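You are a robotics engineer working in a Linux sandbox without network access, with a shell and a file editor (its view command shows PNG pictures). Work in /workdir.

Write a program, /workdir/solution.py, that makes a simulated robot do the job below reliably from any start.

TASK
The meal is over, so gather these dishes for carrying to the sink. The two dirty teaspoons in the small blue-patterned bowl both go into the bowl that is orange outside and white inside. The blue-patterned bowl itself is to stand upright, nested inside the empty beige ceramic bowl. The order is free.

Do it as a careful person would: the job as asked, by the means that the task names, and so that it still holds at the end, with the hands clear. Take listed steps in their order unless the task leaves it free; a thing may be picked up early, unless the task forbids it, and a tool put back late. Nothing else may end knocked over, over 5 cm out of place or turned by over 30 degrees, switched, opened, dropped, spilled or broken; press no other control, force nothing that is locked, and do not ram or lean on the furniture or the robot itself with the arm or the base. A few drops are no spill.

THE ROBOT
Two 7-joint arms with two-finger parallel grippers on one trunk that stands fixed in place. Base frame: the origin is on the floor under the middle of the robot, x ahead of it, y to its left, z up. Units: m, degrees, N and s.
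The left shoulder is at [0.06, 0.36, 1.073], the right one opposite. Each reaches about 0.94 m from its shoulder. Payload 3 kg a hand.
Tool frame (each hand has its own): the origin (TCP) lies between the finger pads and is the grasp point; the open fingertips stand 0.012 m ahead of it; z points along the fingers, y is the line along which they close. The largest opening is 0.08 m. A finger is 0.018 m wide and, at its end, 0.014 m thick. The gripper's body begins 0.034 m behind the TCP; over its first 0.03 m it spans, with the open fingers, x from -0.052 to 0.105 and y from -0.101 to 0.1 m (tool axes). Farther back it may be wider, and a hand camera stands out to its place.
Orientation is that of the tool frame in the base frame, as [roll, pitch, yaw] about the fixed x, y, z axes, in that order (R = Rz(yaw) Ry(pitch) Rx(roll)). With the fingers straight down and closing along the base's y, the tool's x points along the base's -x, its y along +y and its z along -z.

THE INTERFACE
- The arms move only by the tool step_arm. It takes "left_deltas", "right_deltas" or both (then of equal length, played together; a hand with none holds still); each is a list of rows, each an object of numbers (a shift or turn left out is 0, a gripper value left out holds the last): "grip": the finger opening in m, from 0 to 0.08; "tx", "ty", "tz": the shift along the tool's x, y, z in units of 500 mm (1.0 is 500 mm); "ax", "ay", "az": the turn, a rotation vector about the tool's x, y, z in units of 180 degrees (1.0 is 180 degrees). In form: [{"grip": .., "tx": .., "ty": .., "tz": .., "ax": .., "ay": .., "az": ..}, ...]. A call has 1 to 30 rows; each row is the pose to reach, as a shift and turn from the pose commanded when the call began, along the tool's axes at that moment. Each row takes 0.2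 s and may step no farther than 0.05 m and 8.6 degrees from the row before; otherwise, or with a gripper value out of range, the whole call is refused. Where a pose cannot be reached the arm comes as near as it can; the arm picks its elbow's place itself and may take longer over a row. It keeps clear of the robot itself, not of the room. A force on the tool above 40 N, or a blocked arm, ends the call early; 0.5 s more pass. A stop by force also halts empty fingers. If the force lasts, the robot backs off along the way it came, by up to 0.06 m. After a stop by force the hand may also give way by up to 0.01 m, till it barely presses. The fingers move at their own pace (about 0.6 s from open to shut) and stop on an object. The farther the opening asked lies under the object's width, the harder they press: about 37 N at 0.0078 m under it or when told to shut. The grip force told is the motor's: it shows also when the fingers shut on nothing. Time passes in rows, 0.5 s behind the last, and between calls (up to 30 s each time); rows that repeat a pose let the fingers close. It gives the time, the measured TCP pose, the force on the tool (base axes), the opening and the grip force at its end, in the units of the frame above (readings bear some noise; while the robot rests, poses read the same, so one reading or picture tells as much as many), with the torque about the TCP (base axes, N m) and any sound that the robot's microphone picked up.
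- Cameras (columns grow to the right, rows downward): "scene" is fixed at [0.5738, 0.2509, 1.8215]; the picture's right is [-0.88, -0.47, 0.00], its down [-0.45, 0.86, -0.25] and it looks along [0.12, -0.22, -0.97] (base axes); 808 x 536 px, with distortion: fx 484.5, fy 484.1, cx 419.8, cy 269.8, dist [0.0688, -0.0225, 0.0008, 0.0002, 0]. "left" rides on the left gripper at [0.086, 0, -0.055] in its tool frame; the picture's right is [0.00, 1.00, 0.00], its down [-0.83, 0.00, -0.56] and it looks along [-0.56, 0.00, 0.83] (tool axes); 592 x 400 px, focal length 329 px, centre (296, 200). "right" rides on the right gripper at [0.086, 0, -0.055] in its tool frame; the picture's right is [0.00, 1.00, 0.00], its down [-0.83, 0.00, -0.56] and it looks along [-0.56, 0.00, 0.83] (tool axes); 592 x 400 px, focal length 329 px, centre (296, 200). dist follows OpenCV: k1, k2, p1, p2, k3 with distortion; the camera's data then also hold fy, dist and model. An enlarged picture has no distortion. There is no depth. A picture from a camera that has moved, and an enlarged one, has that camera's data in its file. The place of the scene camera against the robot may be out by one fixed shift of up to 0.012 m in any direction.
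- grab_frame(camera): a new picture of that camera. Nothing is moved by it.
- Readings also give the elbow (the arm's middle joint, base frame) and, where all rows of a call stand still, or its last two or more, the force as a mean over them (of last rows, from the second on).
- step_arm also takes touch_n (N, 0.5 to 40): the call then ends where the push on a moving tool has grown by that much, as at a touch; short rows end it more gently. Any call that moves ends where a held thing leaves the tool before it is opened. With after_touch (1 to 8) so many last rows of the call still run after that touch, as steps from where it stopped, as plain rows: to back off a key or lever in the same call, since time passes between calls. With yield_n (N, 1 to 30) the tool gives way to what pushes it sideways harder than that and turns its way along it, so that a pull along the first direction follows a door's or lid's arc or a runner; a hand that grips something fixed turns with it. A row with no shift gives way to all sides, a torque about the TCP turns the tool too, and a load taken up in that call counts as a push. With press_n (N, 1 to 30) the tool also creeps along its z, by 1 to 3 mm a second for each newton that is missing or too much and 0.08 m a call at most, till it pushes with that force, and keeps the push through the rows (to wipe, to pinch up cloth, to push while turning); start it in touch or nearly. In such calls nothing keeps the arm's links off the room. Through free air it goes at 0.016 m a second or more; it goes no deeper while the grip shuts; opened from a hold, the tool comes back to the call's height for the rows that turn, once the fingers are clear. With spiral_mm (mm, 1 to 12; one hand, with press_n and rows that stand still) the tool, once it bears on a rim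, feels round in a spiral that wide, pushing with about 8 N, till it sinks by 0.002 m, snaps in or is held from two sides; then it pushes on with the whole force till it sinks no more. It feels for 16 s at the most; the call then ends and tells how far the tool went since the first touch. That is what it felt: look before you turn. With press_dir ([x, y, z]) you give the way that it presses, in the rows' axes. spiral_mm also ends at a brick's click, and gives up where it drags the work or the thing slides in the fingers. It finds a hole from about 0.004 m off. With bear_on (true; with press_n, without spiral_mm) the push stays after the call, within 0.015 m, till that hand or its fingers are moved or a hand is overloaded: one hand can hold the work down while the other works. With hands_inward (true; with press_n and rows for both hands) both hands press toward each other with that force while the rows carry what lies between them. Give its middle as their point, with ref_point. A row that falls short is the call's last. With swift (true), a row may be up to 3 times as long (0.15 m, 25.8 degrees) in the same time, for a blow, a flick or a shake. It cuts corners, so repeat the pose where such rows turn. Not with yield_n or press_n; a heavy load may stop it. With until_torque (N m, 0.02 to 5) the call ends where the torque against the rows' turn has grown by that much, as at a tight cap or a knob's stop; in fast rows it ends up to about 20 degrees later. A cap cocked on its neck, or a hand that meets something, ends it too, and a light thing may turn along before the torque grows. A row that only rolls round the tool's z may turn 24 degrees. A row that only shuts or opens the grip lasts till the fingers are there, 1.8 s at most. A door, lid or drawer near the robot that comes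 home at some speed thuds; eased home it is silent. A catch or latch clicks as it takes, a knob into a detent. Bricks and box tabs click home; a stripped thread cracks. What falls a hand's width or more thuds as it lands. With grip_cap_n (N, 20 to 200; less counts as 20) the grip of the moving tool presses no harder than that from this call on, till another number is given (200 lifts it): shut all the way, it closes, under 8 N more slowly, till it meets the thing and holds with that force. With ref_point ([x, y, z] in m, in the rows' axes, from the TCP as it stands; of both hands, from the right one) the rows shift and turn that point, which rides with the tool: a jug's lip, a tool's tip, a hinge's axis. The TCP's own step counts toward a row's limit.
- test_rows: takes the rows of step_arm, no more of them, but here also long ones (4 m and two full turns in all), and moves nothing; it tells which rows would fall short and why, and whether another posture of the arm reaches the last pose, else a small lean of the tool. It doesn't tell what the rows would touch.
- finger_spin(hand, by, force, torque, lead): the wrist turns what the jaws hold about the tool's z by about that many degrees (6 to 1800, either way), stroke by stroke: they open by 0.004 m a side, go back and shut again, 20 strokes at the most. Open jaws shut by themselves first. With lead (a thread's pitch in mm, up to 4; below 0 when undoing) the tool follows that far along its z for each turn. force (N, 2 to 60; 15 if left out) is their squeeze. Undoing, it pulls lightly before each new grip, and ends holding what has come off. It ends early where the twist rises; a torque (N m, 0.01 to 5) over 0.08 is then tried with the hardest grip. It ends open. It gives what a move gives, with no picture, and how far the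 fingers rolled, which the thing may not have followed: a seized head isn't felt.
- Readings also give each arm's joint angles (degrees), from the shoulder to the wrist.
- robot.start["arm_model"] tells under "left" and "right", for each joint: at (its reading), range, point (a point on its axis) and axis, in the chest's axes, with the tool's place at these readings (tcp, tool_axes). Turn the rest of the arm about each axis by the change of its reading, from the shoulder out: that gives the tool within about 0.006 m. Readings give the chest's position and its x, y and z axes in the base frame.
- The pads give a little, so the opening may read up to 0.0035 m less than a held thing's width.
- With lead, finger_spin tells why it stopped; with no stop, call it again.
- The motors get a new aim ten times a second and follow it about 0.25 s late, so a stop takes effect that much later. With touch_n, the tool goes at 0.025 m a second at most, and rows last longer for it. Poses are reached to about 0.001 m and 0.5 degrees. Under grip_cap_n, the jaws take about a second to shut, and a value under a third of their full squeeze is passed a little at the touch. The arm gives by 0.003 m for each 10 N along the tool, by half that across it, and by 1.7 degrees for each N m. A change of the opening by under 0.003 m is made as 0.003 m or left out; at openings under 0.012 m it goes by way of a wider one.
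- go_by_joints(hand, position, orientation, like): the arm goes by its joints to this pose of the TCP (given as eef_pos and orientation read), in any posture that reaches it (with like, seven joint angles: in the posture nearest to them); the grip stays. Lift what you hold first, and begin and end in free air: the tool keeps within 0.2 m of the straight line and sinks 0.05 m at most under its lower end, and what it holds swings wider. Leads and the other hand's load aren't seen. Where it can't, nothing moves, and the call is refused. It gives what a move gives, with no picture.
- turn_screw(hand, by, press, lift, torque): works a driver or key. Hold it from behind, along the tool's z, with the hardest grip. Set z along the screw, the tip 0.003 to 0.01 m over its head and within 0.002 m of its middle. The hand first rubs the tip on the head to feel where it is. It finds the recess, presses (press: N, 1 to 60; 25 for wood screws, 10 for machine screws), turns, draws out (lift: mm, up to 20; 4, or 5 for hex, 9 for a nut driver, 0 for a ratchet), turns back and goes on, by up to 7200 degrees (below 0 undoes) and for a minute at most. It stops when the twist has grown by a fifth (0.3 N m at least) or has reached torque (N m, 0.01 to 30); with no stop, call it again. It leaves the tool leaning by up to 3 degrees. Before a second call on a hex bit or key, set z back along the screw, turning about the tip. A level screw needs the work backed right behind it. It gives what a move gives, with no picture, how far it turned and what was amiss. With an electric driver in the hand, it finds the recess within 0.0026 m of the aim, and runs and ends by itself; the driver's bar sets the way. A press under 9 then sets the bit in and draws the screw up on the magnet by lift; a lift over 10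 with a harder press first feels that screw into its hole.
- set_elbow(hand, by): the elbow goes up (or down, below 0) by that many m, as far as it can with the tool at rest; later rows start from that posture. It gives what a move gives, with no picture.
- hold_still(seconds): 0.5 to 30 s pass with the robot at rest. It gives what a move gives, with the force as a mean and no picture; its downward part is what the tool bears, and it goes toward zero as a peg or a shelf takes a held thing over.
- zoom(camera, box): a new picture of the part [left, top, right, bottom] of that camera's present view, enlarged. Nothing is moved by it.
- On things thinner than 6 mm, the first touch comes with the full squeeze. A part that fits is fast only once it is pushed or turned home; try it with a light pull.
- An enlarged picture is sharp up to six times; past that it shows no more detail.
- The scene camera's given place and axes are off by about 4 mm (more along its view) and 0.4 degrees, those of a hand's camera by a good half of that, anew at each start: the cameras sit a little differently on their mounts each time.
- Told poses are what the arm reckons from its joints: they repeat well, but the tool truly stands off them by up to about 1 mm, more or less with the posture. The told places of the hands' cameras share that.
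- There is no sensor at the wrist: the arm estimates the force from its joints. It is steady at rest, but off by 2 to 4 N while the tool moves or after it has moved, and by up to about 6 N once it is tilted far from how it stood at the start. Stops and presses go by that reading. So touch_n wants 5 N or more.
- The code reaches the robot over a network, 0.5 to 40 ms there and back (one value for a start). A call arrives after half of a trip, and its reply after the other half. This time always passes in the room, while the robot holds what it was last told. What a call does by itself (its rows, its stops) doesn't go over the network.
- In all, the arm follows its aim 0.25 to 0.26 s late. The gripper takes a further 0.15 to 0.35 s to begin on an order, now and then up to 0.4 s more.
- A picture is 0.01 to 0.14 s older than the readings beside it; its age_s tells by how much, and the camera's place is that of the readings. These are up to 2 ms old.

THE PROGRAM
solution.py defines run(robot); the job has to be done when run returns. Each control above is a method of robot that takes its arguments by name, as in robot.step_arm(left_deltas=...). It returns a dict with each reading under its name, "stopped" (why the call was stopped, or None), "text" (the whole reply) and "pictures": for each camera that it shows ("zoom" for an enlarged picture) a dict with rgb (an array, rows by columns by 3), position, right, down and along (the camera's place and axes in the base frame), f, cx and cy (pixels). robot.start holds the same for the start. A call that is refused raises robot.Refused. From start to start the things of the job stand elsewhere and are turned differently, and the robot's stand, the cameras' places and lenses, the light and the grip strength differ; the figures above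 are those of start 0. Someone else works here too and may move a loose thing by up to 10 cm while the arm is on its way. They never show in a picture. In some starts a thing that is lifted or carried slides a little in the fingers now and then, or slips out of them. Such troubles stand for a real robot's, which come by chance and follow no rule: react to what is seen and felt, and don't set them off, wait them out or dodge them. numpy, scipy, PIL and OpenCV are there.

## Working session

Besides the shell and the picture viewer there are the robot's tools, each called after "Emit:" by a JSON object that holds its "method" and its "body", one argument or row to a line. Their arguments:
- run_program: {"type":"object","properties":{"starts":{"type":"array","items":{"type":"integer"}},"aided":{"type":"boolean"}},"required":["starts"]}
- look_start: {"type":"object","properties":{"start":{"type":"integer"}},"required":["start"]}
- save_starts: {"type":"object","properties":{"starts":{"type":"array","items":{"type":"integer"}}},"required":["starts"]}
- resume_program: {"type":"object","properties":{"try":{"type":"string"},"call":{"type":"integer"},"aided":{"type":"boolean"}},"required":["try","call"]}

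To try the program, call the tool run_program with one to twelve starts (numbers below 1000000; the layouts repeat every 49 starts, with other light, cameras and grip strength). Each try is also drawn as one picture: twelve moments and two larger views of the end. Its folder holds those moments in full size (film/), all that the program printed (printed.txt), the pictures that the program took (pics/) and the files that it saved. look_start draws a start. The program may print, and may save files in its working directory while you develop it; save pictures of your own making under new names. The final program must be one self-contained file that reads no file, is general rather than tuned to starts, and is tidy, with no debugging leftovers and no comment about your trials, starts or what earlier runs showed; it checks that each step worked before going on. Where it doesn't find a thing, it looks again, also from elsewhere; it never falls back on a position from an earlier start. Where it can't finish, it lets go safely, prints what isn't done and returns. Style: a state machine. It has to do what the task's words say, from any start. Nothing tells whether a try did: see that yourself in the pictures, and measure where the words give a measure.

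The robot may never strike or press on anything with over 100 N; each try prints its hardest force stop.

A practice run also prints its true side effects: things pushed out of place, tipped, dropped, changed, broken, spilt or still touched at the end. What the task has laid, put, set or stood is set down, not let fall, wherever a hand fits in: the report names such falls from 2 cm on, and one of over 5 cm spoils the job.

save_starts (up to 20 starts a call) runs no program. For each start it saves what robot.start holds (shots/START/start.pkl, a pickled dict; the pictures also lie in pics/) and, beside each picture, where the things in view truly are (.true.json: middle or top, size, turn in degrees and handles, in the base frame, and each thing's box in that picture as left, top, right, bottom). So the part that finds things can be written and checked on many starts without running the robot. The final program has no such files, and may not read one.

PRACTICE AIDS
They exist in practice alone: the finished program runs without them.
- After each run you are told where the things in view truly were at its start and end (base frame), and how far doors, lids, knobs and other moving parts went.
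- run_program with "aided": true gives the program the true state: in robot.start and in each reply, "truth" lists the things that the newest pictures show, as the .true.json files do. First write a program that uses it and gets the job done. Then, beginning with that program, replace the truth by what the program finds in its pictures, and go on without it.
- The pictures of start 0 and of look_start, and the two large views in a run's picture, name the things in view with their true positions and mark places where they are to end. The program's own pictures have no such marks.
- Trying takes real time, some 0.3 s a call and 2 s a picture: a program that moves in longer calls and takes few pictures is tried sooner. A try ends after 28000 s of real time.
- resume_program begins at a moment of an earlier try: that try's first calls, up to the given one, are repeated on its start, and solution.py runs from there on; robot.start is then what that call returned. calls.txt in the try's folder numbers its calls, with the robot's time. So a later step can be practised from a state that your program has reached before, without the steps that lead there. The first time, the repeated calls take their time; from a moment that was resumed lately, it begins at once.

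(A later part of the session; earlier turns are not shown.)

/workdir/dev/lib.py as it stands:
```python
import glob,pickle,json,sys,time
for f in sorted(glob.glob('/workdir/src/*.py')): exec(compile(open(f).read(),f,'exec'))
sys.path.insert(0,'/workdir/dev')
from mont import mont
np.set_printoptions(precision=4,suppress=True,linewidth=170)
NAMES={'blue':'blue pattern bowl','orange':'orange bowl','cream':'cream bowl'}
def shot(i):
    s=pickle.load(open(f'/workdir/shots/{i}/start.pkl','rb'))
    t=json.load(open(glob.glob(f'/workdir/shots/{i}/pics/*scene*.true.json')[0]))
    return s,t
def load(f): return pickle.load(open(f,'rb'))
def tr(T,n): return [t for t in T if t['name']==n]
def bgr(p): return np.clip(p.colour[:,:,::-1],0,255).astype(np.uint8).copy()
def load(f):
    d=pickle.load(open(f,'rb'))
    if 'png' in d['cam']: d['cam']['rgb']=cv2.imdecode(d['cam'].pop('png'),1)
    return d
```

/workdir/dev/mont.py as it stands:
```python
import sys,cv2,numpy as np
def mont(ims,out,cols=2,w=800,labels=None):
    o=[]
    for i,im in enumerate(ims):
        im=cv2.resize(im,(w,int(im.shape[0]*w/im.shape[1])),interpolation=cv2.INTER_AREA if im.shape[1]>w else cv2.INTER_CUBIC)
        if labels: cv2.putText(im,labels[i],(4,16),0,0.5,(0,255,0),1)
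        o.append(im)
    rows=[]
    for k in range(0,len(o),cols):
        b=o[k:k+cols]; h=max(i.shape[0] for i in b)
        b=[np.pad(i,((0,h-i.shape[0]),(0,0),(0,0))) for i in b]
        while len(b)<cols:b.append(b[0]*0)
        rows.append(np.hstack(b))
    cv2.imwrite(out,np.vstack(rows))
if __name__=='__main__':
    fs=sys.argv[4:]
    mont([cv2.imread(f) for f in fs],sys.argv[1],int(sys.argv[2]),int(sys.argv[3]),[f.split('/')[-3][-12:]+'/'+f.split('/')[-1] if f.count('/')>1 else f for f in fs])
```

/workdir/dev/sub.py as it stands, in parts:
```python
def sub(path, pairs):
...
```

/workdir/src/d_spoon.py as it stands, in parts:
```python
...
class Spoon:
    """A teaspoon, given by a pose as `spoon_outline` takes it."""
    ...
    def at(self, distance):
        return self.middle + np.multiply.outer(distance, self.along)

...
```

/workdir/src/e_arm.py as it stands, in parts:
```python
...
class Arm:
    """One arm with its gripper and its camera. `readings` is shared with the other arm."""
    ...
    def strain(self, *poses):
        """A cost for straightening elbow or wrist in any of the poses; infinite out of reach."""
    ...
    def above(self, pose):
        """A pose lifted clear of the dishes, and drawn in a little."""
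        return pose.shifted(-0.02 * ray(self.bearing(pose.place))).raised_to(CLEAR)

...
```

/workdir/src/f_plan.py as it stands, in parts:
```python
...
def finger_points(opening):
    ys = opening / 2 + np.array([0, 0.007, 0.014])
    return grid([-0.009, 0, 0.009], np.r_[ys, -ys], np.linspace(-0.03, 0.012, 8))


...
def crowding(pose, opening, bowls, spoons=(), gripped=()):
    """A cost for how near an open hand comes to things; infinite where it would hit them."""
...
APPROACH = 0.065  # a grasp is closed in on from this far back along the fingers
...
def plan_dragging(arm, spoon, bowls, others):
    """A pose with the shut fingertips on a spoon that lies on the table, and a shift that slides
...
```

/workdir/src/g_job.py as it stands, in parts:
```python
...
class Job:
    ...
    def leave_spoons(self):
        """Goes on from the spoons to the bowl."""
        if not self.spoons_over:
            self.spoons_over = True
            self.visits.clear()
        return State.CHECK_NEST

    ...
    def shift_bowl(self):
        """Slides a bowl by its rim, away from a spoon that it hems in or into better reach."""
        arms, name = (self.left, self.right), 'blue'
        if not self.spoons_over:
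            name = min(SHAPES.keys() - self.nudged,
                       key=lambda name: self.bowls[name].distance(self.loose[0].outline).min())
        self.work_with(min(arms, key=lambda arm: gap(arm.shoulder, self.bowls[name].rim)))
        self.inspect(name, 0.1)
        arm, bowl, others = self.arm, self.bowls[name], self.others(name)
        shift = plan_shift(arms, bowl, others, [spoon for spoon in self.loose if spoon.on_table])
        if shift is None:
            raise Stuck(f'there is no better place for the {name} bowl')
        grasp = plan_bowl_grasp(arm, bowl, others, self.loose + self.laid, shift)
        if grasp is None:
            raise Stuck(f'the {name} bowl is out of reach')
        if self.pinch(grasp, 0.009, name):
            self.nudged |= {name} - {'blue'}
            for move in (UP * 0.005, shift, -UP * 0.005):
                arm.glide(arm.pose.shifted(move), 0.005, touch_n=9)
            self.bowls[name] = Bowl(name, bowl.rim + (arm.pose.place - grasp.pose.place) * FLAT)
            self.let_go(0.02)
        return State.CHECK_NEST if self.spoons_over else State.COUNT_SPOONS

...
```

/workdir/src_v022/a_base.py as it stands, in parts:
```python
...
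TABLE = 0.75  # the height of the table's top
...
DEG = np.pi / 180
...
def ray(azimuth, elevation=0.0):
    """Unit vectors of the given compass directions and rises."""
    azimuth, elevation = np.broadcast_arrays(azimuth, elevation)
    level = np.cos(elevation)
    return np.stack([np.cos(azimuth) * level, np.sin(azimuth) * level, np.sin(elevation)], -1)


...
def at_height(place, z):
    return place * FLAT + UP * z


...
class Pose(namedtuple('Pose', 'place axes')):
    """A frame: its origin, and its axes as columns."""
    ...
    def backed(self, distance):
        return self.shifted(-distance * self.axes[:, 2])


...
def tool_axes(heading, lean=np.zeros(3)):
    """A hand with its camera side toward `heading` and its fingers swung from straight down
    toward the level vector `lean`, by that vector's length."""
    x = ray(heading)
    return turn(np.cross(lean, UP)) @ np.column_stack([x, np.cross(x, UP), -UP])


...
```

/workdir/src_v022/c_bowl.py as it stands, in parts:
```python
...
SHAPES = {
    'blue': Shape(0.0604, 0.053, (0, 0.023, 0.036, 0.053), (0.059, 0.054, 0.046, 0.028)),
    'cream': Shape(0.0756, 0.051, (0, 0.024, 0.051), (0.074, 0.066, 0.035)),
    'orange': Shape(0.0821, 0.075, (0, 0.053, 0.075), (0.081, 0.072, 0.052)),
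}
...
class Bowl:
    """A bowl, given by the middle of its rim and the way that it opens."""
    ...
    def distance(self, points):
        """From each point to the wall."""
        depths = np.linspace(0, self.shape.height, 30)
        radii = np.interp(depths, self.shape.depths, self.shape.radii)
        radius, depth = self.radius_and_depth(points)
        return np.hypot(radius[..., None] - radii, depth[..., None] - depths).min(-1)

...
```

```bash
cd /workdir && cat src/c_bowl.py src/d_spoon.py; cat dev/key.sh; cat dev/build.sh; ls runs | tail -20
```

```text
# ---------------------------------------------------------------- bowls

# A bowl's size, and its wall's radii at some depths under the rim.
Shape = namedtuple('Shape', 'radius height depths radii')
SHAPES = {
    'blue': Shape(0.0604, 0.053, (0, 0.023, 0.036, 0.053), (0.059, 0.054, 0.046, 0.028)),
    'cream': Shape(0.0756, 0.051, (0, 0.024, 0.051), (0.074, 0.066, 0.035)),
    'orange': Shape(0.0821, 0.075, (0, 0.053, 0.075), (0.081, 0.072, 0.052)),
}
CIRCLE = ray(np.arange(96) * np.pi / 48)
PALENESS = np.float32([-1.0, 0.45, 0.7])  # high on china, low on wood


class Bowl:
    """A bowl, given by the middle of its rim and the way that it opens."""

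    def __init__(self, name, rim, opening=UP):
        self.name, self.shape, self.rim, self.opening = name, SHAPES[name], rim, opening
        self.tilt = np.pi / 2 - elevation_of(opening)

    def radius_and_depth(self, points):
        depth = (self.rim - points) @ self.opening
        return norm(points - self.rim + depth[..., None] * self.opening), depth

    def distance(self, points):
        """From each point to the wall."""
        depths = np.linspace(0, self.shape.height, 30)
        radii = np.interp(depths, self.shape.depths, self.shape.radii)
        radius, depth = self.radius_and_depth(points)
        return np.hypot(radius[..., None] - radii, depth[..., None] - depths).min(-1)

    def outside_by(self, points):
        """How far the points that lie well under the rim are outside the wall."""
        radius, depth = self.radius_and_depth(points)
        return (radius - np.interp(depth, self.shape.depths, self.shape.radii))[depth > 0.012]

    def room_to(self, points):
        return self.outside_by(points).min(initial=1)

    def pierced_by(self, points):
        outside = self.outside_by(points)
        return (outside > 0.008).any() and (outside < -0.008).any()

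    def overhangs(self, points):
        return not self.holds(points) and gap(points, self.rim).min() < self.shape.radius - 0.004

    def holds(self, points):
        return (self.outside_by(points) < 0).sum() > len(points) / 4


def rim_match(patch, radius):
    """How well a rim of this radius, with china inside and wood outside, fits round each pixel."""
    gx, gy = (g @ PALENESS for g in patch.slopes())
    length = np.hypot(gx, gy) + 0.02
    reach = int(radius / patch.pixel) + 4
    y, x = np.mgrid[-reach:reach + 1, -reach:reach + 1]
    distance = np.maximum(np.hypot(x, y), 1e-6)
    band = np.exp(-0.5 * (distance - radius / patch.pixel) ** 2)
    band /= -band.sum() * distance
    return sum(cv2.filter2D(g / length * patch.seen, -1, band * k, borderType=cv2.BORDER_CONSTANT)
               for g, k in ((gx, x), (gy, y)))


def rim_candidates(camera, name, around, half, count):
    """Likely middles of a standing bowl's rim, with their matches."""
    shape = SHAPES[name]
    patch = Patch(camera, at_height(around, TABLE + shape.height), half, 0.002)
    match = rim_match(patch, shape.radius)
    columns, rows = peaks(match, 15, count)
    return list(zip(patch.place(columns, rows), match[rows, columns]))


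def find_bowls(camera):
    """The likeliest places of the three bowls within reach; those in doubt are left out."""
    options = []
    for name in SHAPES:
        candidates = rim_candidates(camera, name, np.array([0.7, 0.0, 0.0]), 0.72, 12)
        options.append([(rim, match) for rim, match in candidates if 0.35 < rim[0] < 1.02])
    choices = [choice for choice in product(*(option + [(None, 0.5)] for option in options))
               if all(a is None or b is None or a is b or gap(a, b) > 0.11
                      for (a, _), (b, _) in product(choice, choice))]
    best = max(choices, key=lambda choice: sum(match for _, match in choice))
    return {name: Bowl(name, rim) for name, (rim, _) in zip(SHAPES, best) if rim is not None}


def rim_outline(poses, radius):
    """Rims for poses (x, y, z, slope along x, slope along y)."""
    rise = poses[..., 3:5] @ CIRCLE[:, :2].T
    return poses[..., None, :3] + radius * unit(CIRCLE + rise[..., None] * UP)


def fit_bowl(cameras, bowl, shift=0.003, rise=0.0, tilt=0.0):
    """Fits a bowl's rim to the pictures' edges, with the freedom given; gives it and its match."""
    radius = bowl.shape.radius
    patches = [Patch(camera, bowl.rim, radius + 0.045, 0.0007) for camera in cameras]
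    pose = np.r_[bowl.rim, -bowl.opening[:2] / bowl.opening[2]]
    spread = np.array([shift, shift, rise, tilt, tilt])
    for slack, share in ((0.002, 1.0), (0.0008, 0.3)):
        def score(poses):
            rims = rim_outline(poses, radius)
            return np.mean([patch.support(rims, slack).mean(-1) for patch in patches], 0)
        pose, value = climb(score, pose, spread * share, 6, 300 if tilt else 100)
    return Bowl(bowl.name, pose[:3], unit(np.r_[-pose[3:], 1])), value


def spot_bowl(camera, bowl):
    """A bowl of this kind that stands within a hand's length of the given one, or None."""
    best, least = None, 0.75
    for rim, paleness in rim_candidates(camera, bowl.name, bowl.rim, 0.22, 3):
        fit, match = fit_bowl([camera], Bowl(bowl.name, rim))
        if match > 0.3 and match + paleness > least and gap(fit.rim, bowl.rim) < 0.135:
            best, least = fit, match + paleness
    return best


def search_bowl(cameras, name, around):
    """The best fit of a bowl that may lean and ride on something, near a place, and its match."""
    shape = SHAPES[name]
    middle = at_height(around, TABLE + shape.height + 0.015)
    patches = [Patch(camera, middle, 0.16, 0.0015) for camera in cameras]
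    steps = np.arange(-0.09, 0.091, 0.005)
    places = middle + grid(steps, steps, np.arange(-0.012, 0.03, 0.008))
    guesses = []
    for tilt in np.arange(0, 66, 13) * DEG:
        for azimuth in np.linspace(0, 2 * np.pi, int(27 * np.sin(tilt)) + 1, endpoint=False):
            opening = ray(azimuth, np.pi / 2 - tilt)
            rims = places[:, None] + shape.radius * CIRCLE[::3] @ turn_between(UP, opening).T
            values = np.mean([patch.support(rims, 0.003).mean(-1) for patch in patches], 0)
            guesses.append((values.max(), Bowl(name, places[np.argmax(values)], opening)))
    guesses.sort(key=lambda guess: -guess[0])
    fits = [fit_bowl(cameras, bowl, 0.003, 0.004, 0.1 / bowl.opening[2] ** 1.5)
            for _, bowl in guesses[:6]]
    return max(fits, key=lambda fit: fit[1])


# ---------------------------------------------------------------- spoons

HALF_SPOON = 0.071
STRAY = 0.19  # the farthest that a fallen spoon is looked for from the way it was carried


def teaspoon_outline():
    """Corners round a teaspoon: x runs from its head to its handle's end, z out of its hollow."""
    sweep = np.linspace(0, 0.9 * np.pi, 20)
    head = np.stack([-48 - 23 * np.cos(sweep), 15 * np.sin(sweep), 0 * sweep], -1)
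    handle = [(-23, 3.2, 0.4), (-18, 2.7, 2), (-8, 2.4, 5.5), (5, 2.8, 5), (20, 4, 4.4),
              (40, 5.3, 3.4), (60, 6.5, 1.2), (66, 5.2, 1), (70, 3.2, 1), (71, 0, 1)]
    side = np.vstack([head, handle]) / 1000
    way = np.r_[0, np.cumsum(norm(np.diff(side, axis=0)))]
    side = np.stack([np.interp(np.linspace(0, way[-1], 45), way, c) for c in side.T], -1)
    return np.vstack([side, side[-2:0:-1] * [1, -1, 1]])


OUTLINE = teaspoon_outline()
HEAD = OUTLINE[:, 0] < -0.025


def spoon_outline(poses):
    """Outlines for poses (x, y, z, azimuth and elevation of the handle, roll)."""
    along = ray(poses[..., 3], poses[..., 4])
    level = ray(poses[..., 3] + np.pi / 2)
    across = level * np.cos(poses[..., 5:]) + np.cross(along, level) * np.sin(poses[..., 5:])
    return poses[..., None, :3] + OUTLINE @ np.stack([along, across, np.cross(along, across)], -2)


class Spoon:
    """A teaspoon, given by a pose as `spoon_outline` takes it."""

    def __init__(self, pose):
        self.pose, self.outline = pose, spoon_outline(pose)
        self.middle, self.along = pose[:3], ray(pose[3], pose[4])
        self.on_table = self.outline[:, 2].max() < TABLE + 0.025
        self.face_down = np.cos(pose[5]) < 0

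    def at(self, distance):
        return self.middle + np.multiply.outer(distance, self.along)

    def apart(self, other):
        ends = np.array([-HALF_SPOON, HALF_SPOON])
        return norm(self.at(ends) - other.at(ends)).max()

    def support(self, patches):
        return np.array([patch.support(self.outline, 0.0008) for patch in patches])

    def behind(self, other, patches, margin):
        """Which corners lie within the other spoon's outline, grown by a margin, in each patch."""
        inside = []
        for patch in patches:
            border = patch.locate(other.outline).astype(np.float32)
            inside.append([cv2.pointPolygonTest(border, corner, True) * patch.pixel > -margin
                           for corner in patch.locate(self.outline).tolist()])
        return np.array(inside)


def spoon_shapes(patch, count):
    """Head tip and handle end, on the patch's plane, of the most spoon-like outlines."""
    azimuths = np.arange(0, 360, 4) * DEG
    best = np.zeros((len(azimuths), patch.size, patch.size), np.float32)
    scales = np.zeros(best.shape, np.float32)
    for k, azimuth in enumerate(azimuths):
        for scale in (0.72, 0.8, 0.88, 0.96, 1.04):
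            flat = (OUTLINE * [scale, 0.95, 0]) @ turn(UP * azimuth).T
            match = patch.sweep(flat[:, :2], 0.0016)
            scales[k][match > best[k]] = scale
            best[k] = np.maximum(best[k], match)
    rows, columns = np.mgrid[:patch.size, :patch.size]
    found = []
    for _ in range(count):
        k, row, column = np.unravel_index(np.argmax(best), best.shape)
        half = ray(azimuths[k]) * HALF_SPOON * scales[k, row, column]
        middle = patch.place(column, row)
        found.append((middle - half, middle + half))
        near = np.hypot(rows - row, columns - column) * patch.pixel < 0.011
        for other in range(k - 2, k + 3):
            best[other % len(azimuths)][near] = 0
    return found


def spoon_match(patches, poses, slack, roll=0.0):
    """Mean edge match of poses, less penalties for sinking in the table or straying from a roll."""
    outlines = spoon_outline(poses)
    rolled = np.maximum(np.abs(np.sin(poses[..., 5] - roll)) - 0.5, 0)
    sunk = np.maximum(TABLE - 0.005 - outlines[..., 2].min(-1), 0)
    match = np.mean([patch.support(outlines, slack).mean(-1) for patch in patches], 0)
    return match - rolled - 10 * sunk


def raise_spoon(patches, eye, tip, end):
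    """The best match of all patches, and its pose, along the lines of sight to a spoon's ends."""
    heights = np.arange(TABLE + 0.002, TABLE + 0.125, 0.004)[:, None]
    tips, ends = (eye + (p - eye) * (heights - eye[2]) / (p[2] - eye[2]) for p in (tip, end))
    tips, ends = np.repeat(tips, len(heights), 0), np.tile(ends, (len(heights), 1))
    span = ends - tips
    poses = np.c_[(tips + ends) / 2, azimuth_of(span), elevation_of(span), np.zeros(len(span))]
    misfit = np.maximum(np.abs(norm(span) - 2 * HALF_SPOON) - 0.008, 0)
    values = spoon_match(patches, poses, 0.0025) - 10 * misfit
    return values.max(), poses[np.argmax(values)]


def spoons_on_edge(patches, bowl):
    """Matches and poses of spoons that stand on one edge in a bowl, with the handle on its rim."""
    rests = grid(np.arange(0.005, 0.04, 0.005), np.arange(-0.03, 0.031, 0.004),
                 np.arange(24, 37, 4) * DEG, (-np.pi / 2, np.pi / 2))
    out, lane, rise = rests[:, :1], rests[:, 1:2], rests[:, 2:3]
    guesses = []
    for azimuth in np.arange(0, 360, 4) * DEG:
        middles = bowl.rim + ray(azimuth) * out + ray(azimuth + np.pi / 2) * lane
        middles = at_height(middles, TABLE + 0.02 + 0.05 * np.sin(rise))
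        poses = np.c_[middles, np.full(len(rests), azimuth), rests[:, 2:]]
        values = spoon_match(patches, poses, 0.0025, np.pi / 2)
        guesses += [(values[k], poses[k]) for k in np.argsort(-values)[:40]]
    return guesses


def fit_spoon(patches, pose):
    """Fits a spoon to the patches' edges, with its hollow as the pose has it or the other way."""
    def fit(start, slack, share):
        spread = np.array([0.002, 0.002, 0.003, 2 * DEG, 3 * DEG, 18 * DEG]) * share
        return climb(lambda poses: spoon_match(patches, poses, slack, pose[5]), start, spread, 6)

    rough = [fit(np.r_[pose[:5], pose[5] + flip], 0.0016, 1.0) for flip in (0, np.pi)]
    return Spoon(fit(max(rough, key=lambda pair: pair[1])[0], 0.0008, 0.4)[0])


def own_match(spoon, others, patches):
    """Edge matches of a spoon's head and handle, but for what other spoons hide or account for."""
    free = np.ones((len(patches), len(OUTLINE)), bool)
    for other in others:
        free &= ~spoon.behind(other, patches, 0.002)
    support = spoon.support(patches) * free
    head = support[:, HEAD].sum() / max(free[:, HEAD].sum(), 0.3 * free[:, HEAD].size)
    handle = support[:, ~HEAD].sum() / max(free[:, ~HEAD].sum(), 0.7 * free[:, ~HEAD].size)
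    return head, handle


def lies_on(spoon, other, patches):
    """Whether the spoon's edges, rather than the other one's, show where the two overlap."""
    def shown(one, two):
        overlap = one.behind(two, patches, -0.001)
        return one.support(patches)[overlap].sum() / (overlap.sum() + 1)
    return shown(spoon, other) > shown(other, spoon)


def confirm_spoons(patches, guesses, known, bowls, strictness):
    """The known spoons and those, up to two in all, that the best (match, pose) guesses fit."""
    spoons, tried, fits = list(known), [], []
    for _, pose in sorted(guesses, key=lambda guess: -guess[0])[:400]:
        guess = Spoon(pose)
        if len(tried) < 12 and all(guess.apart(other) > 0.012 for other in known + tried + fits):
            tried.append(guess)
            spoon = fit_spoon(patches, pose)
            if not any(bowl.pierced_by(spoon.outline) for bowl in bowls):
                fits.append(spoon)
    while fits and len(spoons) < 2:
        matches = [own_match(spoon, spoons, patches) for spoon in fits]
        head, handle = np.transpose(matches) / strictness
        values = (0.35 * head + 0.65 * handle) * (head > 0.28) * (handle > 0.4)
        if values.max() < 0.425:
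            break
        spoons.append(fits.pop(np.argmax(values)))
    return spoons


def find_spoons(cameras, around, half, bowls, strictness=1.0):
    """The teaspoons near a place, the upper one first, from pictures taken at different spots."""
    middle = at_height(around, TABLE + 0.035)
    patches = [Patch(camera, middle, half + 0.02, 0.0006) for camera in cameras]
    guesses = [raise_spoon(patches, camera['position'], tip, end) for camera in cameras
               for tip, end in spoon_shapes(Patch(camera, middle, half, 0.0011), 12)]
    spoons = confirm_spoons(patches, guesses, [], bowls, strictness)
    for bowl in bowls:
        if len(spoons) < 2 and gap(bowl.rim, around) < 0.02:
            spoons = confirm_spoons(patches, spoons_on_edge(patches, bowl), spoons, bowls, 1.0)
    if len(spoons) == 2 and lies_on(spoons[1], spoons[0], patches):
        spoons.reverse()
    return spoons


def changed_places(before, after, way, bowls):
    """Places near a way and off the bowls where two pictures of the table differ the most."""
    middle = at_height(way.mean(0), TABLE)
    old, new = (Patch(camera, middle, 0.42, 0.003) for camera in (before, after))
    change = new.shade - old.shade
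    change = np.abs(change - np.median(change, (0, 1))).max(2)
    change = np.clip(change - 4 * np.median(change), 0, 0.3) * new.seen
    for bowl in bowls:
        rim = bowl.rim + CIRCLE * (bowl.shape.radius + 0.006)
        cv2.fillPoly(change, [np.rint(new.locate(rim)).astype(np.int32)], 0)
    places = new.place(*peaks(cv2.GaussianBlur(change, (0, 0), 11), 31, 20))
    return [place for place in places if gap(way, place).min() < STRAY][:3]


def held_outline(holds, roll):
    """Outlines in the tool's frame for holds (pitch about y, reach to the middle, offset)."""
    pitch, reach, offset = holds[..., :1], holds[..., 1:2], holds[..., 2:]
    along = np.cos(pitch) * [1, 0, 0] - np.sin(pitch) * UP
    normal = np.cross(along, [0, -1, 0])
    across = np.cos(roll) * np.array([0, -1, 0]) + np.sin(roll) * normal
    axes = np.stack([along, across, np.cross(along, across)], -2)
    return (normal * offset - along * reach)[..., None, :] + OUTLINE @ axes


def fit_held_spoon(sightings, hold, flat):
    """How a spoon sits in the fingers, from side pictures paired with the tool's poses.

    Gives the hold, the roll and the match; `hold` is what is expected, and `flat` tells
    that the fingers are on the handle's faces rather than its edges.
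    """
    patches = [Patch(camera, pose.place, 0.15, 0.0006, pose.axes[:, [0, 2, 1]])
               for camera, pose in sightings]
    in_sight = OUTLINE[:, 0] < hold[1] - 0.02

    def score(holds, roll):
        outlines = held_outline(holds, roll)
        matches = [patch.support(pose.apply(outlines), 0.0012)[..., in_sight].mean(-1)
                   for patch, (_, pose) in zip(patches, sightings)]
        return np.mean(matches, 0) - np.abs(holds - hold) @ [0.15, 2.0, 2.0]

    pitches, slides = np.arange(-75, 76, 1.5) * DEG, np.arange(-0.021, 0.022, 0.003)
    guesses = hold * [1, 1, 0] + grid(pitches, slides, np.arange(-0.012, 0.013, 0.002))
    fits = []
    for roll in np.array([0, np.pi]) + flat * np.pi / 2:
        start = guesses[np.argmax(score(guesses, roll))]
        best, value = climb(lambda holds: score(holds, roll), start, [DEG, 0.002, 0.001], 5, 120)
        fits.append((best, roll, value))
    return max(fits, key=lambda fit: fit[2])
# usage: key.sh log from count
grep -E "^STATE (SEARCH|DRAG|GRIP|LAY|SET|FIND_B)|find_spoons|plan_|fit_held|^In |TRUE|REFUSED|changed_|search_bowl|nest |MOVED|STUCK|stopped|see_held" $1 | grep -v "N=0" | sed 's/ \+/ /g; s/REST.*//; s/stopped in row/stop/; s/; the commanded.*//' | cut -c1-215 | sed -n "${2:-1},$((${2:-1}+${3:-40}))p"
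cd /workdir; cat src/*.py > solution.py; [ "$1" = clean ] || cat dev/harness.py $1 >> solution.py; python3 -m py_compile solution.py
021_start121
021_start122
021_start123
021_start124
021_start125
021_start126
022_start0
022_start101
022_start106
022_start52
022_start55
022_start63
022_start66
022_start69
022_start71
022_start76
023_start101
023_start106
023_start52
023_start66
```

```bash
cd /workdir && ls runs/023_start66 | head; sh dev/key.sh runs/023_start66/log.txt 1 70; python3 dev/t22.py 023
```

```text
001_scene_survey.pkl
002_scene_survey.pkl
003_right_count_spoons-inspect-look_round.pkl
004_right_count_spoons-inspect-look_round.pkl
005_right_count_spoons-inspect-look_round.pkl
006_left_count_spoons-inspect-remember.pkl
007_right_find_spoon-inspect-look_round.pkl
008_right_find_spoon-inspect-look_round.pkl
009_right_find_spoon-inspect-look_round.pkl
010_left_find_spoon-inspect-remember.pkl
 [10] find_spoons 9.6s N=2 [0.56 0.67] [ 0.8373 -0.0895 0.7914] [-105. 23. 0.] err [2. 1. 0.] 5 | [0.56 0.66] [ 0.8681 -0.09 0.7937] [-65. 26. -10.] err [2. 1. 2.] 8 
STATE GRIP_SPOON
 [10] plan_spoon_grasp 0.6s [ 0.8267 -0.1296 0.8088] hd -103 lean [ 4. -1. -0.] open 0.036
In LAY_SPOON, TEST drop at 0.46.
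 [22] find_spoons 5.5s N=2 [0.59 0.71] [ 0.869 -0.0904 0.7913] [-65. 26. 1.] err [3. 1. 2.] 5 | [0.66 0.48] [ 0.7873 -0.1887 0.7626] [-77. 3. 188.] err [1. 1. 9.] 9 
STATE GRIP_SPOON
 [22] plan_spoon_grasp 1.1s [ 0.8864 -0.1268 0.8113] hd -57 lean [22. -1. -0.] open 0.036
STATE LAY_SPOON
 [28] fit_held_spoon 1.1s ('0.56 pitch 14 (exp 15) [0.0452 0.0011] roll 0', ('miderr', array([ 2., -1., 3.])))
 [28] plan_laying 0.4s [ 0.6603 -0.2445 0.8383] hd -151 lean [-26. -14. -0.]
 [34] find_spoons 4.6s N=1 [0.64 0.77] [ 0.686 -0.2254 0.7879] [-154. 27. 4.] err [ 2. -2. 0.] 3 
 [38] find_spoons 4.1s N=1 [0.63 0.59] [ 0.7883 -0.1889 0.7561] [-76. -3. -4.] err [ 2. 1. -3.] 8 
STATE SEARCH_TABLE
 [39] changed_places 0.0s [array([ 0.7921, -0.1308]), array([ 0.8101, -0.2328]), array([ 0.9241, -0.1278])]
 [42] find_spoons 4.2s N=1 [0.78 0.83] [ 0.7889 -0.189 0.7542] [-75. -4. 3.] err [ 3. 1. -5.] 9 
STATE GRIP_SPOON
 [42] plan_spoon_grasp 2.3s None
STATE DRAG_SPOON
 [42] plan_dragging 3.4s None
 [46] plan_shift 0.0s [-0. -0.035 0. ]
 [46] plan_bowl_grasp 0.2s [ 0.6232 -0.1681 0.814 ] hd -121 lean [14. -8. -0.] open 0.035
 TRUE-MOVE orange [0.693, -0.24, 0.788] 0
 [53] find_spoons 2.3s N=2 [0.55 0.6 ] [ 0.6845 -0.2461 0.7837] [-174. 24. 4.] err [ 1. -2. -1.] 3 | [0.52 0.43] [ 0.783 -0.1906 0.778 ] [-80. 18. -16.] err [-7. 1. 35.] 43 
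 [57] find_spoons 6.0s N=1 [0.63 0.59] [ 0.7884 -0.189 0.7556] [-76. -3. -1.] err [ 2. 1. -3.] 7 
STATE SEARCH_TABLE
 [58] changed_places 0.0s [array([ 0.6925, -0.1263]), array([ 0.9235, -0.1263])]
 [61] find_spoons 2.9s N=1 [0.78 0.84] [ 0.789 -0.1891 0.7538] [-75. -3. 1.] err [ 3. 1. -5.] 8 
STATE GRIP_SPOON
 [61] plan_spoon_grasp 1.1s None
STATE DRAG_SPOON
 [61] plan_dragging 2.2s None
 [65] plan_shift 0.0s [-0.0953 0.055 0. ]
 [65] plan_bowl_grasp 0.1s [ 0.7967 -0.0643 0.792 ] hd -84 lean [16. 2. -0.] open 0.035
 TRUE-MOVE blue [0.754, -0.002, 0.776] 0
 [72] find_spoons 3.7s N=2 [0.55 0.67] [ 0.6848 -0.2461 0.7842] [-174. 24. 0.] err [ 2. -2. 0.] 3 | [0.68 0.46] [ 0.7882 -0.1939 0.7542] [-75. -2. 5.] err [ 3. -4. -4.] 8 
STATE SEARCH_TABLE
 [77] changed_places 0.0s [array([ 0.8815, -0.0547]), array([ 0.6955, -0.1267]), array([0.7105, 0.0593])]
 [80] find_spoons 3.1s N=1 [0.77 0.84] [ 0.789 -0.1898 0.7525] [-75. -4. -1.] err [ 3. 0. -7.] 10 
STATE GRIP_SPOON
 [80] plan_spoon_grasp 1.2s None
STATE DRAG_SPOON
 [80] plan_dragging 3.2s None
 [84] plan_shift 0.0s [-0.025 0.0433 0. ]
 [84] plan_bowl_grasp 0.1s [0.7251 0.0441 0.792 ] hd 32 lean [ 9. -14. -0.] open 0.035
 TRUE-MOVE blue [0.729, 0.043, 0.776] 0
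 [91] find_spoons 2.3s N=2 [0.59 0.66] [ 0.6836 -0.2462 0.7842] [-174. 23. 2.] err [ 0. -2. -0.] 3 | [0.68 0.45] [ 0.7878 -0.194 0.7544] [-75. -3. 1.] err [ 2. -4. -5.] 8 
STATE SEARCH_TABLE
 [96] changed_places 0.0s [array([ 0.8657, -0.0447]), array([ 0.6977, -0.1287]), array([0.6827, 0.1053])]
 [99] find_spoons 3.1s N=1 [0.79 0.82] [ 0.789 -0.1898 0.754 ] [-75. -3. 3.] err [ 4. 0. -5.] 8 
STATE GRIP_SPOON
 [99] plan_spoon_grasp 1.1s None
STATE DRAG_SPOON
 [99] plan_dragging 2.5s None
 [103] plan_shift 0.0s [-0.0354 -0.0354 0. ]
 [103] plan_bowl_grasp 0.1s [0.6743 0.0364 0.792 ] hd 95 lean [16. 1. -0.] open 0.035
 TRUE-MOVE blue [0.723, 0.019, 0.776] 0
 TRUE-MOVE blue [0.707, -0.045, 0.776] 0
 [105] has_moved blue MOVED [ 0.7078 -0.0455 0.803 ] err 1 m 0.18 0.67 0.17 0.09
 [109] find_spoons 2.6s N=2 [0.54 0.67] [ 0.6842 -0.246 0.7842] [-174. 23. -0.] err [ 1. -2. -0.] 3 | [0.64 0.46] [ 0.788 -0.1932 0.7535] [-75. -3. -1.] err [ 3. -3. -5.] 9 
STATE SEARCH_TABLE
 [114] changed_places 0.0s [array([ 0.8666, -0.0449]), array([0.6656, 0.0181])]
 [117] find_spoons 3.2s N=1 [0.78 0.83] [ 0.789 -0.1895 0.7541] [-75. -4. 2.] err [ 4. 1. -6.] 9 
STATE GRIP_SPOON
 [117] plan_spoon_grasp 1.2s None
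STATE DRAG_SPOON
 [117] plan_dragging 2.5s None
 [121] plan_shift 0.0s [0. 0.08 0. ]
 [121] plan_bowl_grasp 0.1s [ 0.6531 -0.042 0.792 ] hd -94 lean [16. -1. -0.] open 0.035
 TRUE-MOVE blue [0.706, 0.034, 0.776] 0
 [128] find_spoons 2.6s N=2 [0.53 0.66] [ 0.6837 -0.2459 0.7844] [-174. 23. -1.] err [ 0. -2. -0.] 3 | [0.58 0.42] [ 0.7836 -0.1917 0.7758] [-80. 16. -16.] err [-5. -1. 31.] 38 
STATE SEARCH_TABLE
023_start101 DRAG down reach -15 lean [0. 0.] shift along/across [-57. -40.] moved [-55. -33.]
023_start101 down reach 20 pitch 0 roll 0 skew 0 [0.  6.9 6.9] ok
023_start101 DRAG down reach 63 lean [ 31. -26.] shift along/across [-99. -99.] moved [-88. -75.]
023_start101 down reach 45 pitch 0 roll 0 skew 0 [ 0.  10.8 10.8] ok
023_start106 DRAG up reach 10 lean [ -5. -28.] shift along/across [-38.  14.] moved [-35.  10.]
023_start106 DRAG up reach 5 lean [ 3. 15.] shift along/across [-38.  14.] moved [-35.  12.]
023_start106 up reach 45 pitch 20 roll -13 skew -32 [0.  1.4 1.4] ok
023_start52 DRAG up reach -22 lean [ 3. 15.] shift along/across [-12. -69.] moved [-1. -3.]
023_start52 DRAG up reach 5 lean [0. 0.] shift along/across [  9. -69.] moved [  5. -54.]
023_start52 up reach 20 pitch 0 roll 0 skew 16 [0.  7.4 7.4] ok
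```

```bash
cd /workdir && sed -n 1,40p dev/t13.py; ls dev; grep -n "def load\|class Fake" -r dev/*.py | head
```

```text
exec(open('dev/lib.py').read())
import types
rng=np.random.default_rng(int(sys.argv[1])); from collections import Counter
C=Counter()
for k in range(int(sys.argv[2])):
    i=rng.integers(30); s,t=shot(i); T=t if isinstance(t,list) else t.get('things',t)
    robot=types.SimpleNamespace(start=s); arm=Arm(robot,'right',dict(s))
    B={n:Bowl(n,at_height(np.array(tr(T,NAMES[n])[0]['centre']),TABLE+SHAPES[n].height)) for n in NAMES}
    while True:
        u=rng.random()**2; c=B['blue'].rim*(1-u)+B['orange'].rim*u+[-0.03,-0.05,0]+rng.normal(0,0.06,3)
        sp=Spoon(np.r_[c[:2],TABLE+0.007,rng.uniform(-np.pi,np.pi),0,0])
        if all((b.outside_by(sp.outline)>0.002).all() for b in B.values()): break
    t0=time.time(); g=plan_spoon_grasp(arm,sp,list(B.values()),[]); dt=time.time()-t0
    under=[n for n,b in B.items() if gap(sp.outline,b.rim).min()<b.shape.radius]
    if g and under: g=None
    if g:
        sk=(heading_and_lean(g.pose.axes)[0]-sp.pose[3]+np.pi/2)%np.pi-np.pi/2
        r='square' if abs(sk)<0.15 else 'skew'
    else:
        t0=time.time(); g=plan_dragging(arm,sp,list(B.values()),[]); dt=time.time()-t0; g2=g and plan_spoon_grasp(arm,Spoon(sp.pose+np.r_[g[1],0,0,0]),list(B.values()),[])
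        r='drag' if g2 else 'drag-nograsp' if g else 'none'
        if not g: print(i,'none',(sp.middle-B['orange'].rim).round(3),round(sp.pose[3]/DEG),sp.middle[:2],'free' if plan_spoon_grasp(arm,sp,[],[]) else 'UNREACH',round(dt,1),flush=True)
    C[r]+=1; C['under',r]+=bool(under)
print(C)
a.png
b.png
base.py
brief.sh
build.sh
e1.py
e2.py
e3.py
e4.py
harness.py
key.sh
lib.py
m0.png
m1.png
m2.png
m3.png
mont.py
mot.py
o.txt
prof.py
scen_bowl.py
scen_bowldrop.py
scen_drop.py
scen_far.py
scen_survey.py
show.py
spm.py
sub.py
summ.py
t1.py
t10.py
t11.py
t12.py
t13.py
t2.py
t20.py
t21.py
t22.py
t23.py
t24.py
t25.py
t3.py
t4.py
t5.py
t6.py
t9.py
v.png
dev/lib.py:11:def load(f): return pickle.load(open(f,'rb'))
dev/lib.py:14:def load(f):
```

```bash
cd /workdir && grep -n -B12 -A6 "held up" runs/023_start52/log.txt | cut -c1-260 | head -60
```

```text
123-  c118 go_b right t172.7 [0.7665, -0.187, 0.9766] [20, 41, 0, 73, -29, 74, -69] F [0.4, 1.3, 2.0] w 0.03  
124-  c120 go_b right t174.3 [0.6974, -0.2558, 0.9786] [15, 24, 0, 101, -29, 62, -69] F [2.3, -0.2, 0.1] w 0.03  
125-    [54] find_spoons 2.6s N=1 [0.77 0.85] [ 0.6973 -0.2735  0.754 ] [-140.   -3.    2.] err [-3.  2. -5.] 8 REST [0.1  0.34]
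126-STATE GRIP_SPOON
127-    [54] plan_spoon_grasp 1.0s [ 0.6819 -0.2862  0.766 ] hd -140 lean [-28. -23.  -0.] open 0.036
128-STATE DRAG_SPOON
129-    [54] plan_dragging 0.6s [ 0.7142 -0.26    0.7709] hd 80 lean [ 3. 15. -0.] [-0.035   0.0606  0.    ]
130-  c122 go_b right t183.1 [0.6947, -0.2634, 0.9597] [6, 21, 0, 108, 20, 48, 93] F [1.1, 1.7, 1.2] w 0.03  
131-  c123 step right t184.8 [0.7115, -0.2732, 0.8203] [5, 38, 1, 105, 24, 36, 86] F [2.3, 0.8, 1.5] w 0.0  
132-  c124 step right t186.9 [0.7137, -0.2598, 0.7855] [6, 42, 2, 102, 24, 34, 87] F [1.1, -2.3, 0.0] w 0.0  
133-  c125 step right t189.2 [0.7145, -0.2605, 0.7742] [5, 44, 2, 102, 24, 33, 86] F [0.7, -1.5, 1.2] w 0.0 stopped in row 9 (right hand): the force on the tool changed by as much as was asked; the  
134-  c126 step right t191.9 [0.6881, -0.2154, 0.7644] [9, 42, 3, 106, 26, 28, 89] F [-2.2, 0.9, 3.9] w 0.0008 stopped in row 12 (right hand): the force on the tool passed its limit at 40 N (the readin 
135:In DRAG_SPOON, the right hand was held up on its way.
136-STATE RECOVER
137-STATE SURVEY
138-  c127 step right t194.1 [0.6671, -0.2206, 0.9598] [12, 18, -2, 114, 20, 45, 97] F [1.5, -0.2, 0.0] w 0.0  
139-  c128 go_b right t198.0 [0.4415, -0.232, 1.2481] [14, -38, 0, 133, 13, 69, -42] F [-1.3, -0.6, -0.2] w 0.0  
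140-    [55] find_bowls 0.2s {'blue': '[ 0.752 -0.11   0.803] err 2', 'cream': '[0.696 0.066 0.801] err 1', 'orange': '[ 0.658 -0.424  0.825] err 1'}
141-STATE COUNT_SPOONS
```

```bash
cd /workdir && cat > dev/t26.py <<'EOF'
exec(open('dev/lib.py').read())
import types
s,t=shot(17)
robot=types.SimpleNamespace(start=s); arm=Arm(robot,'right',dict(s))
B=[Bowl('blue',np.array([0.754,-0.002,0.803])),Bowl('orange',np.array([0.693,-0.24,0.825])),Bowl('cream',np.array([0.7,0.2,0.801]))]
sp=Spoon(np.array([0.789,-0.1898,0.7545,-75*DEG,-3*DEG,0]))
print(plan_dragging(arm,sp,B,[]))
for reach in (0.06,0.035,0.005,-0.018,-0.048):
  for heading in range(0,360,20):
    for lean in (0,15,-15,28,40,-28):
        axes = tool_axes(heading * DEG, ray(heading * DEG) * lean * DEG)
        tips = finger_points(0) @ axes.T
        lowest = tips[tips[:, 2] < tips[:, 2].min() + 0.001].mean(0)
        p=Pose(at_height(sp.at(reach), TABLE + 0.007)-lowest,axes)
        c=max(crowding(p.backed(b),0,B) for b in (0,0.02))
        if c<np.inf: print(reach,heading,lean,round(c,1),[round(arm.strain(q),1) for q in (p,p.backed(APPROACH),arm.above(p))])
EOF
python3 dev/t26.py
```

```text
None
0.06 160 40 1.5 [inf, inf, inf]
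0.06 180 40 0.7 [inf, inf, inf]
0.06 200 40 3.1 [inf, inf, inf]
0.035 180 40 2.4 [inf, inf, inf]
0.035 200 40 2.7 [inf, inf, inf]
0.005 200 40 1.5 [inf, inf, inf]
0.005 220 40 3.0 [inf, inf, inf]
-0.018 200 40 2.4 [inf, inf, inf]
```

```bash
cd /workdir && cat > dev/e5.py <<'EOF'
exec(open('dev/sub.py').read())
sub('src/g_job.py',[("""            name = min(SHAPES.keys() - self.nudged,
                       key=lambda name: self.bowls[name].distance(self.loose[0].outline).min())
""","""            room, name = min((self.bowls[name].distance(self.loose[0].outline).min(), name)
                             for name in SHAPES.keys() - self.nudged)
            if room > 0.11:
                print('A fallen spoon lies where the hand cannot take it.')
                return self.leave_spoons()
""")])
EOF
python3 dev/e5.py && sh dev/build.sh && cat dev/brief.sh
```

```text
# usage: brief.sh runs/NNN
for d in $1_*; do echo "== $d $(grep -c '^STATE' $d/log.txt) states; $(tail -1 $d/log.txt)"; grep -E "^In |Not done|MOVED|STUCK|REFUSED|nest |heard|None|Traceback" $d/log.txt | cut -c1-${2:-130} | sed 's/ \+/ /g' | head -${3:-8}; done
```

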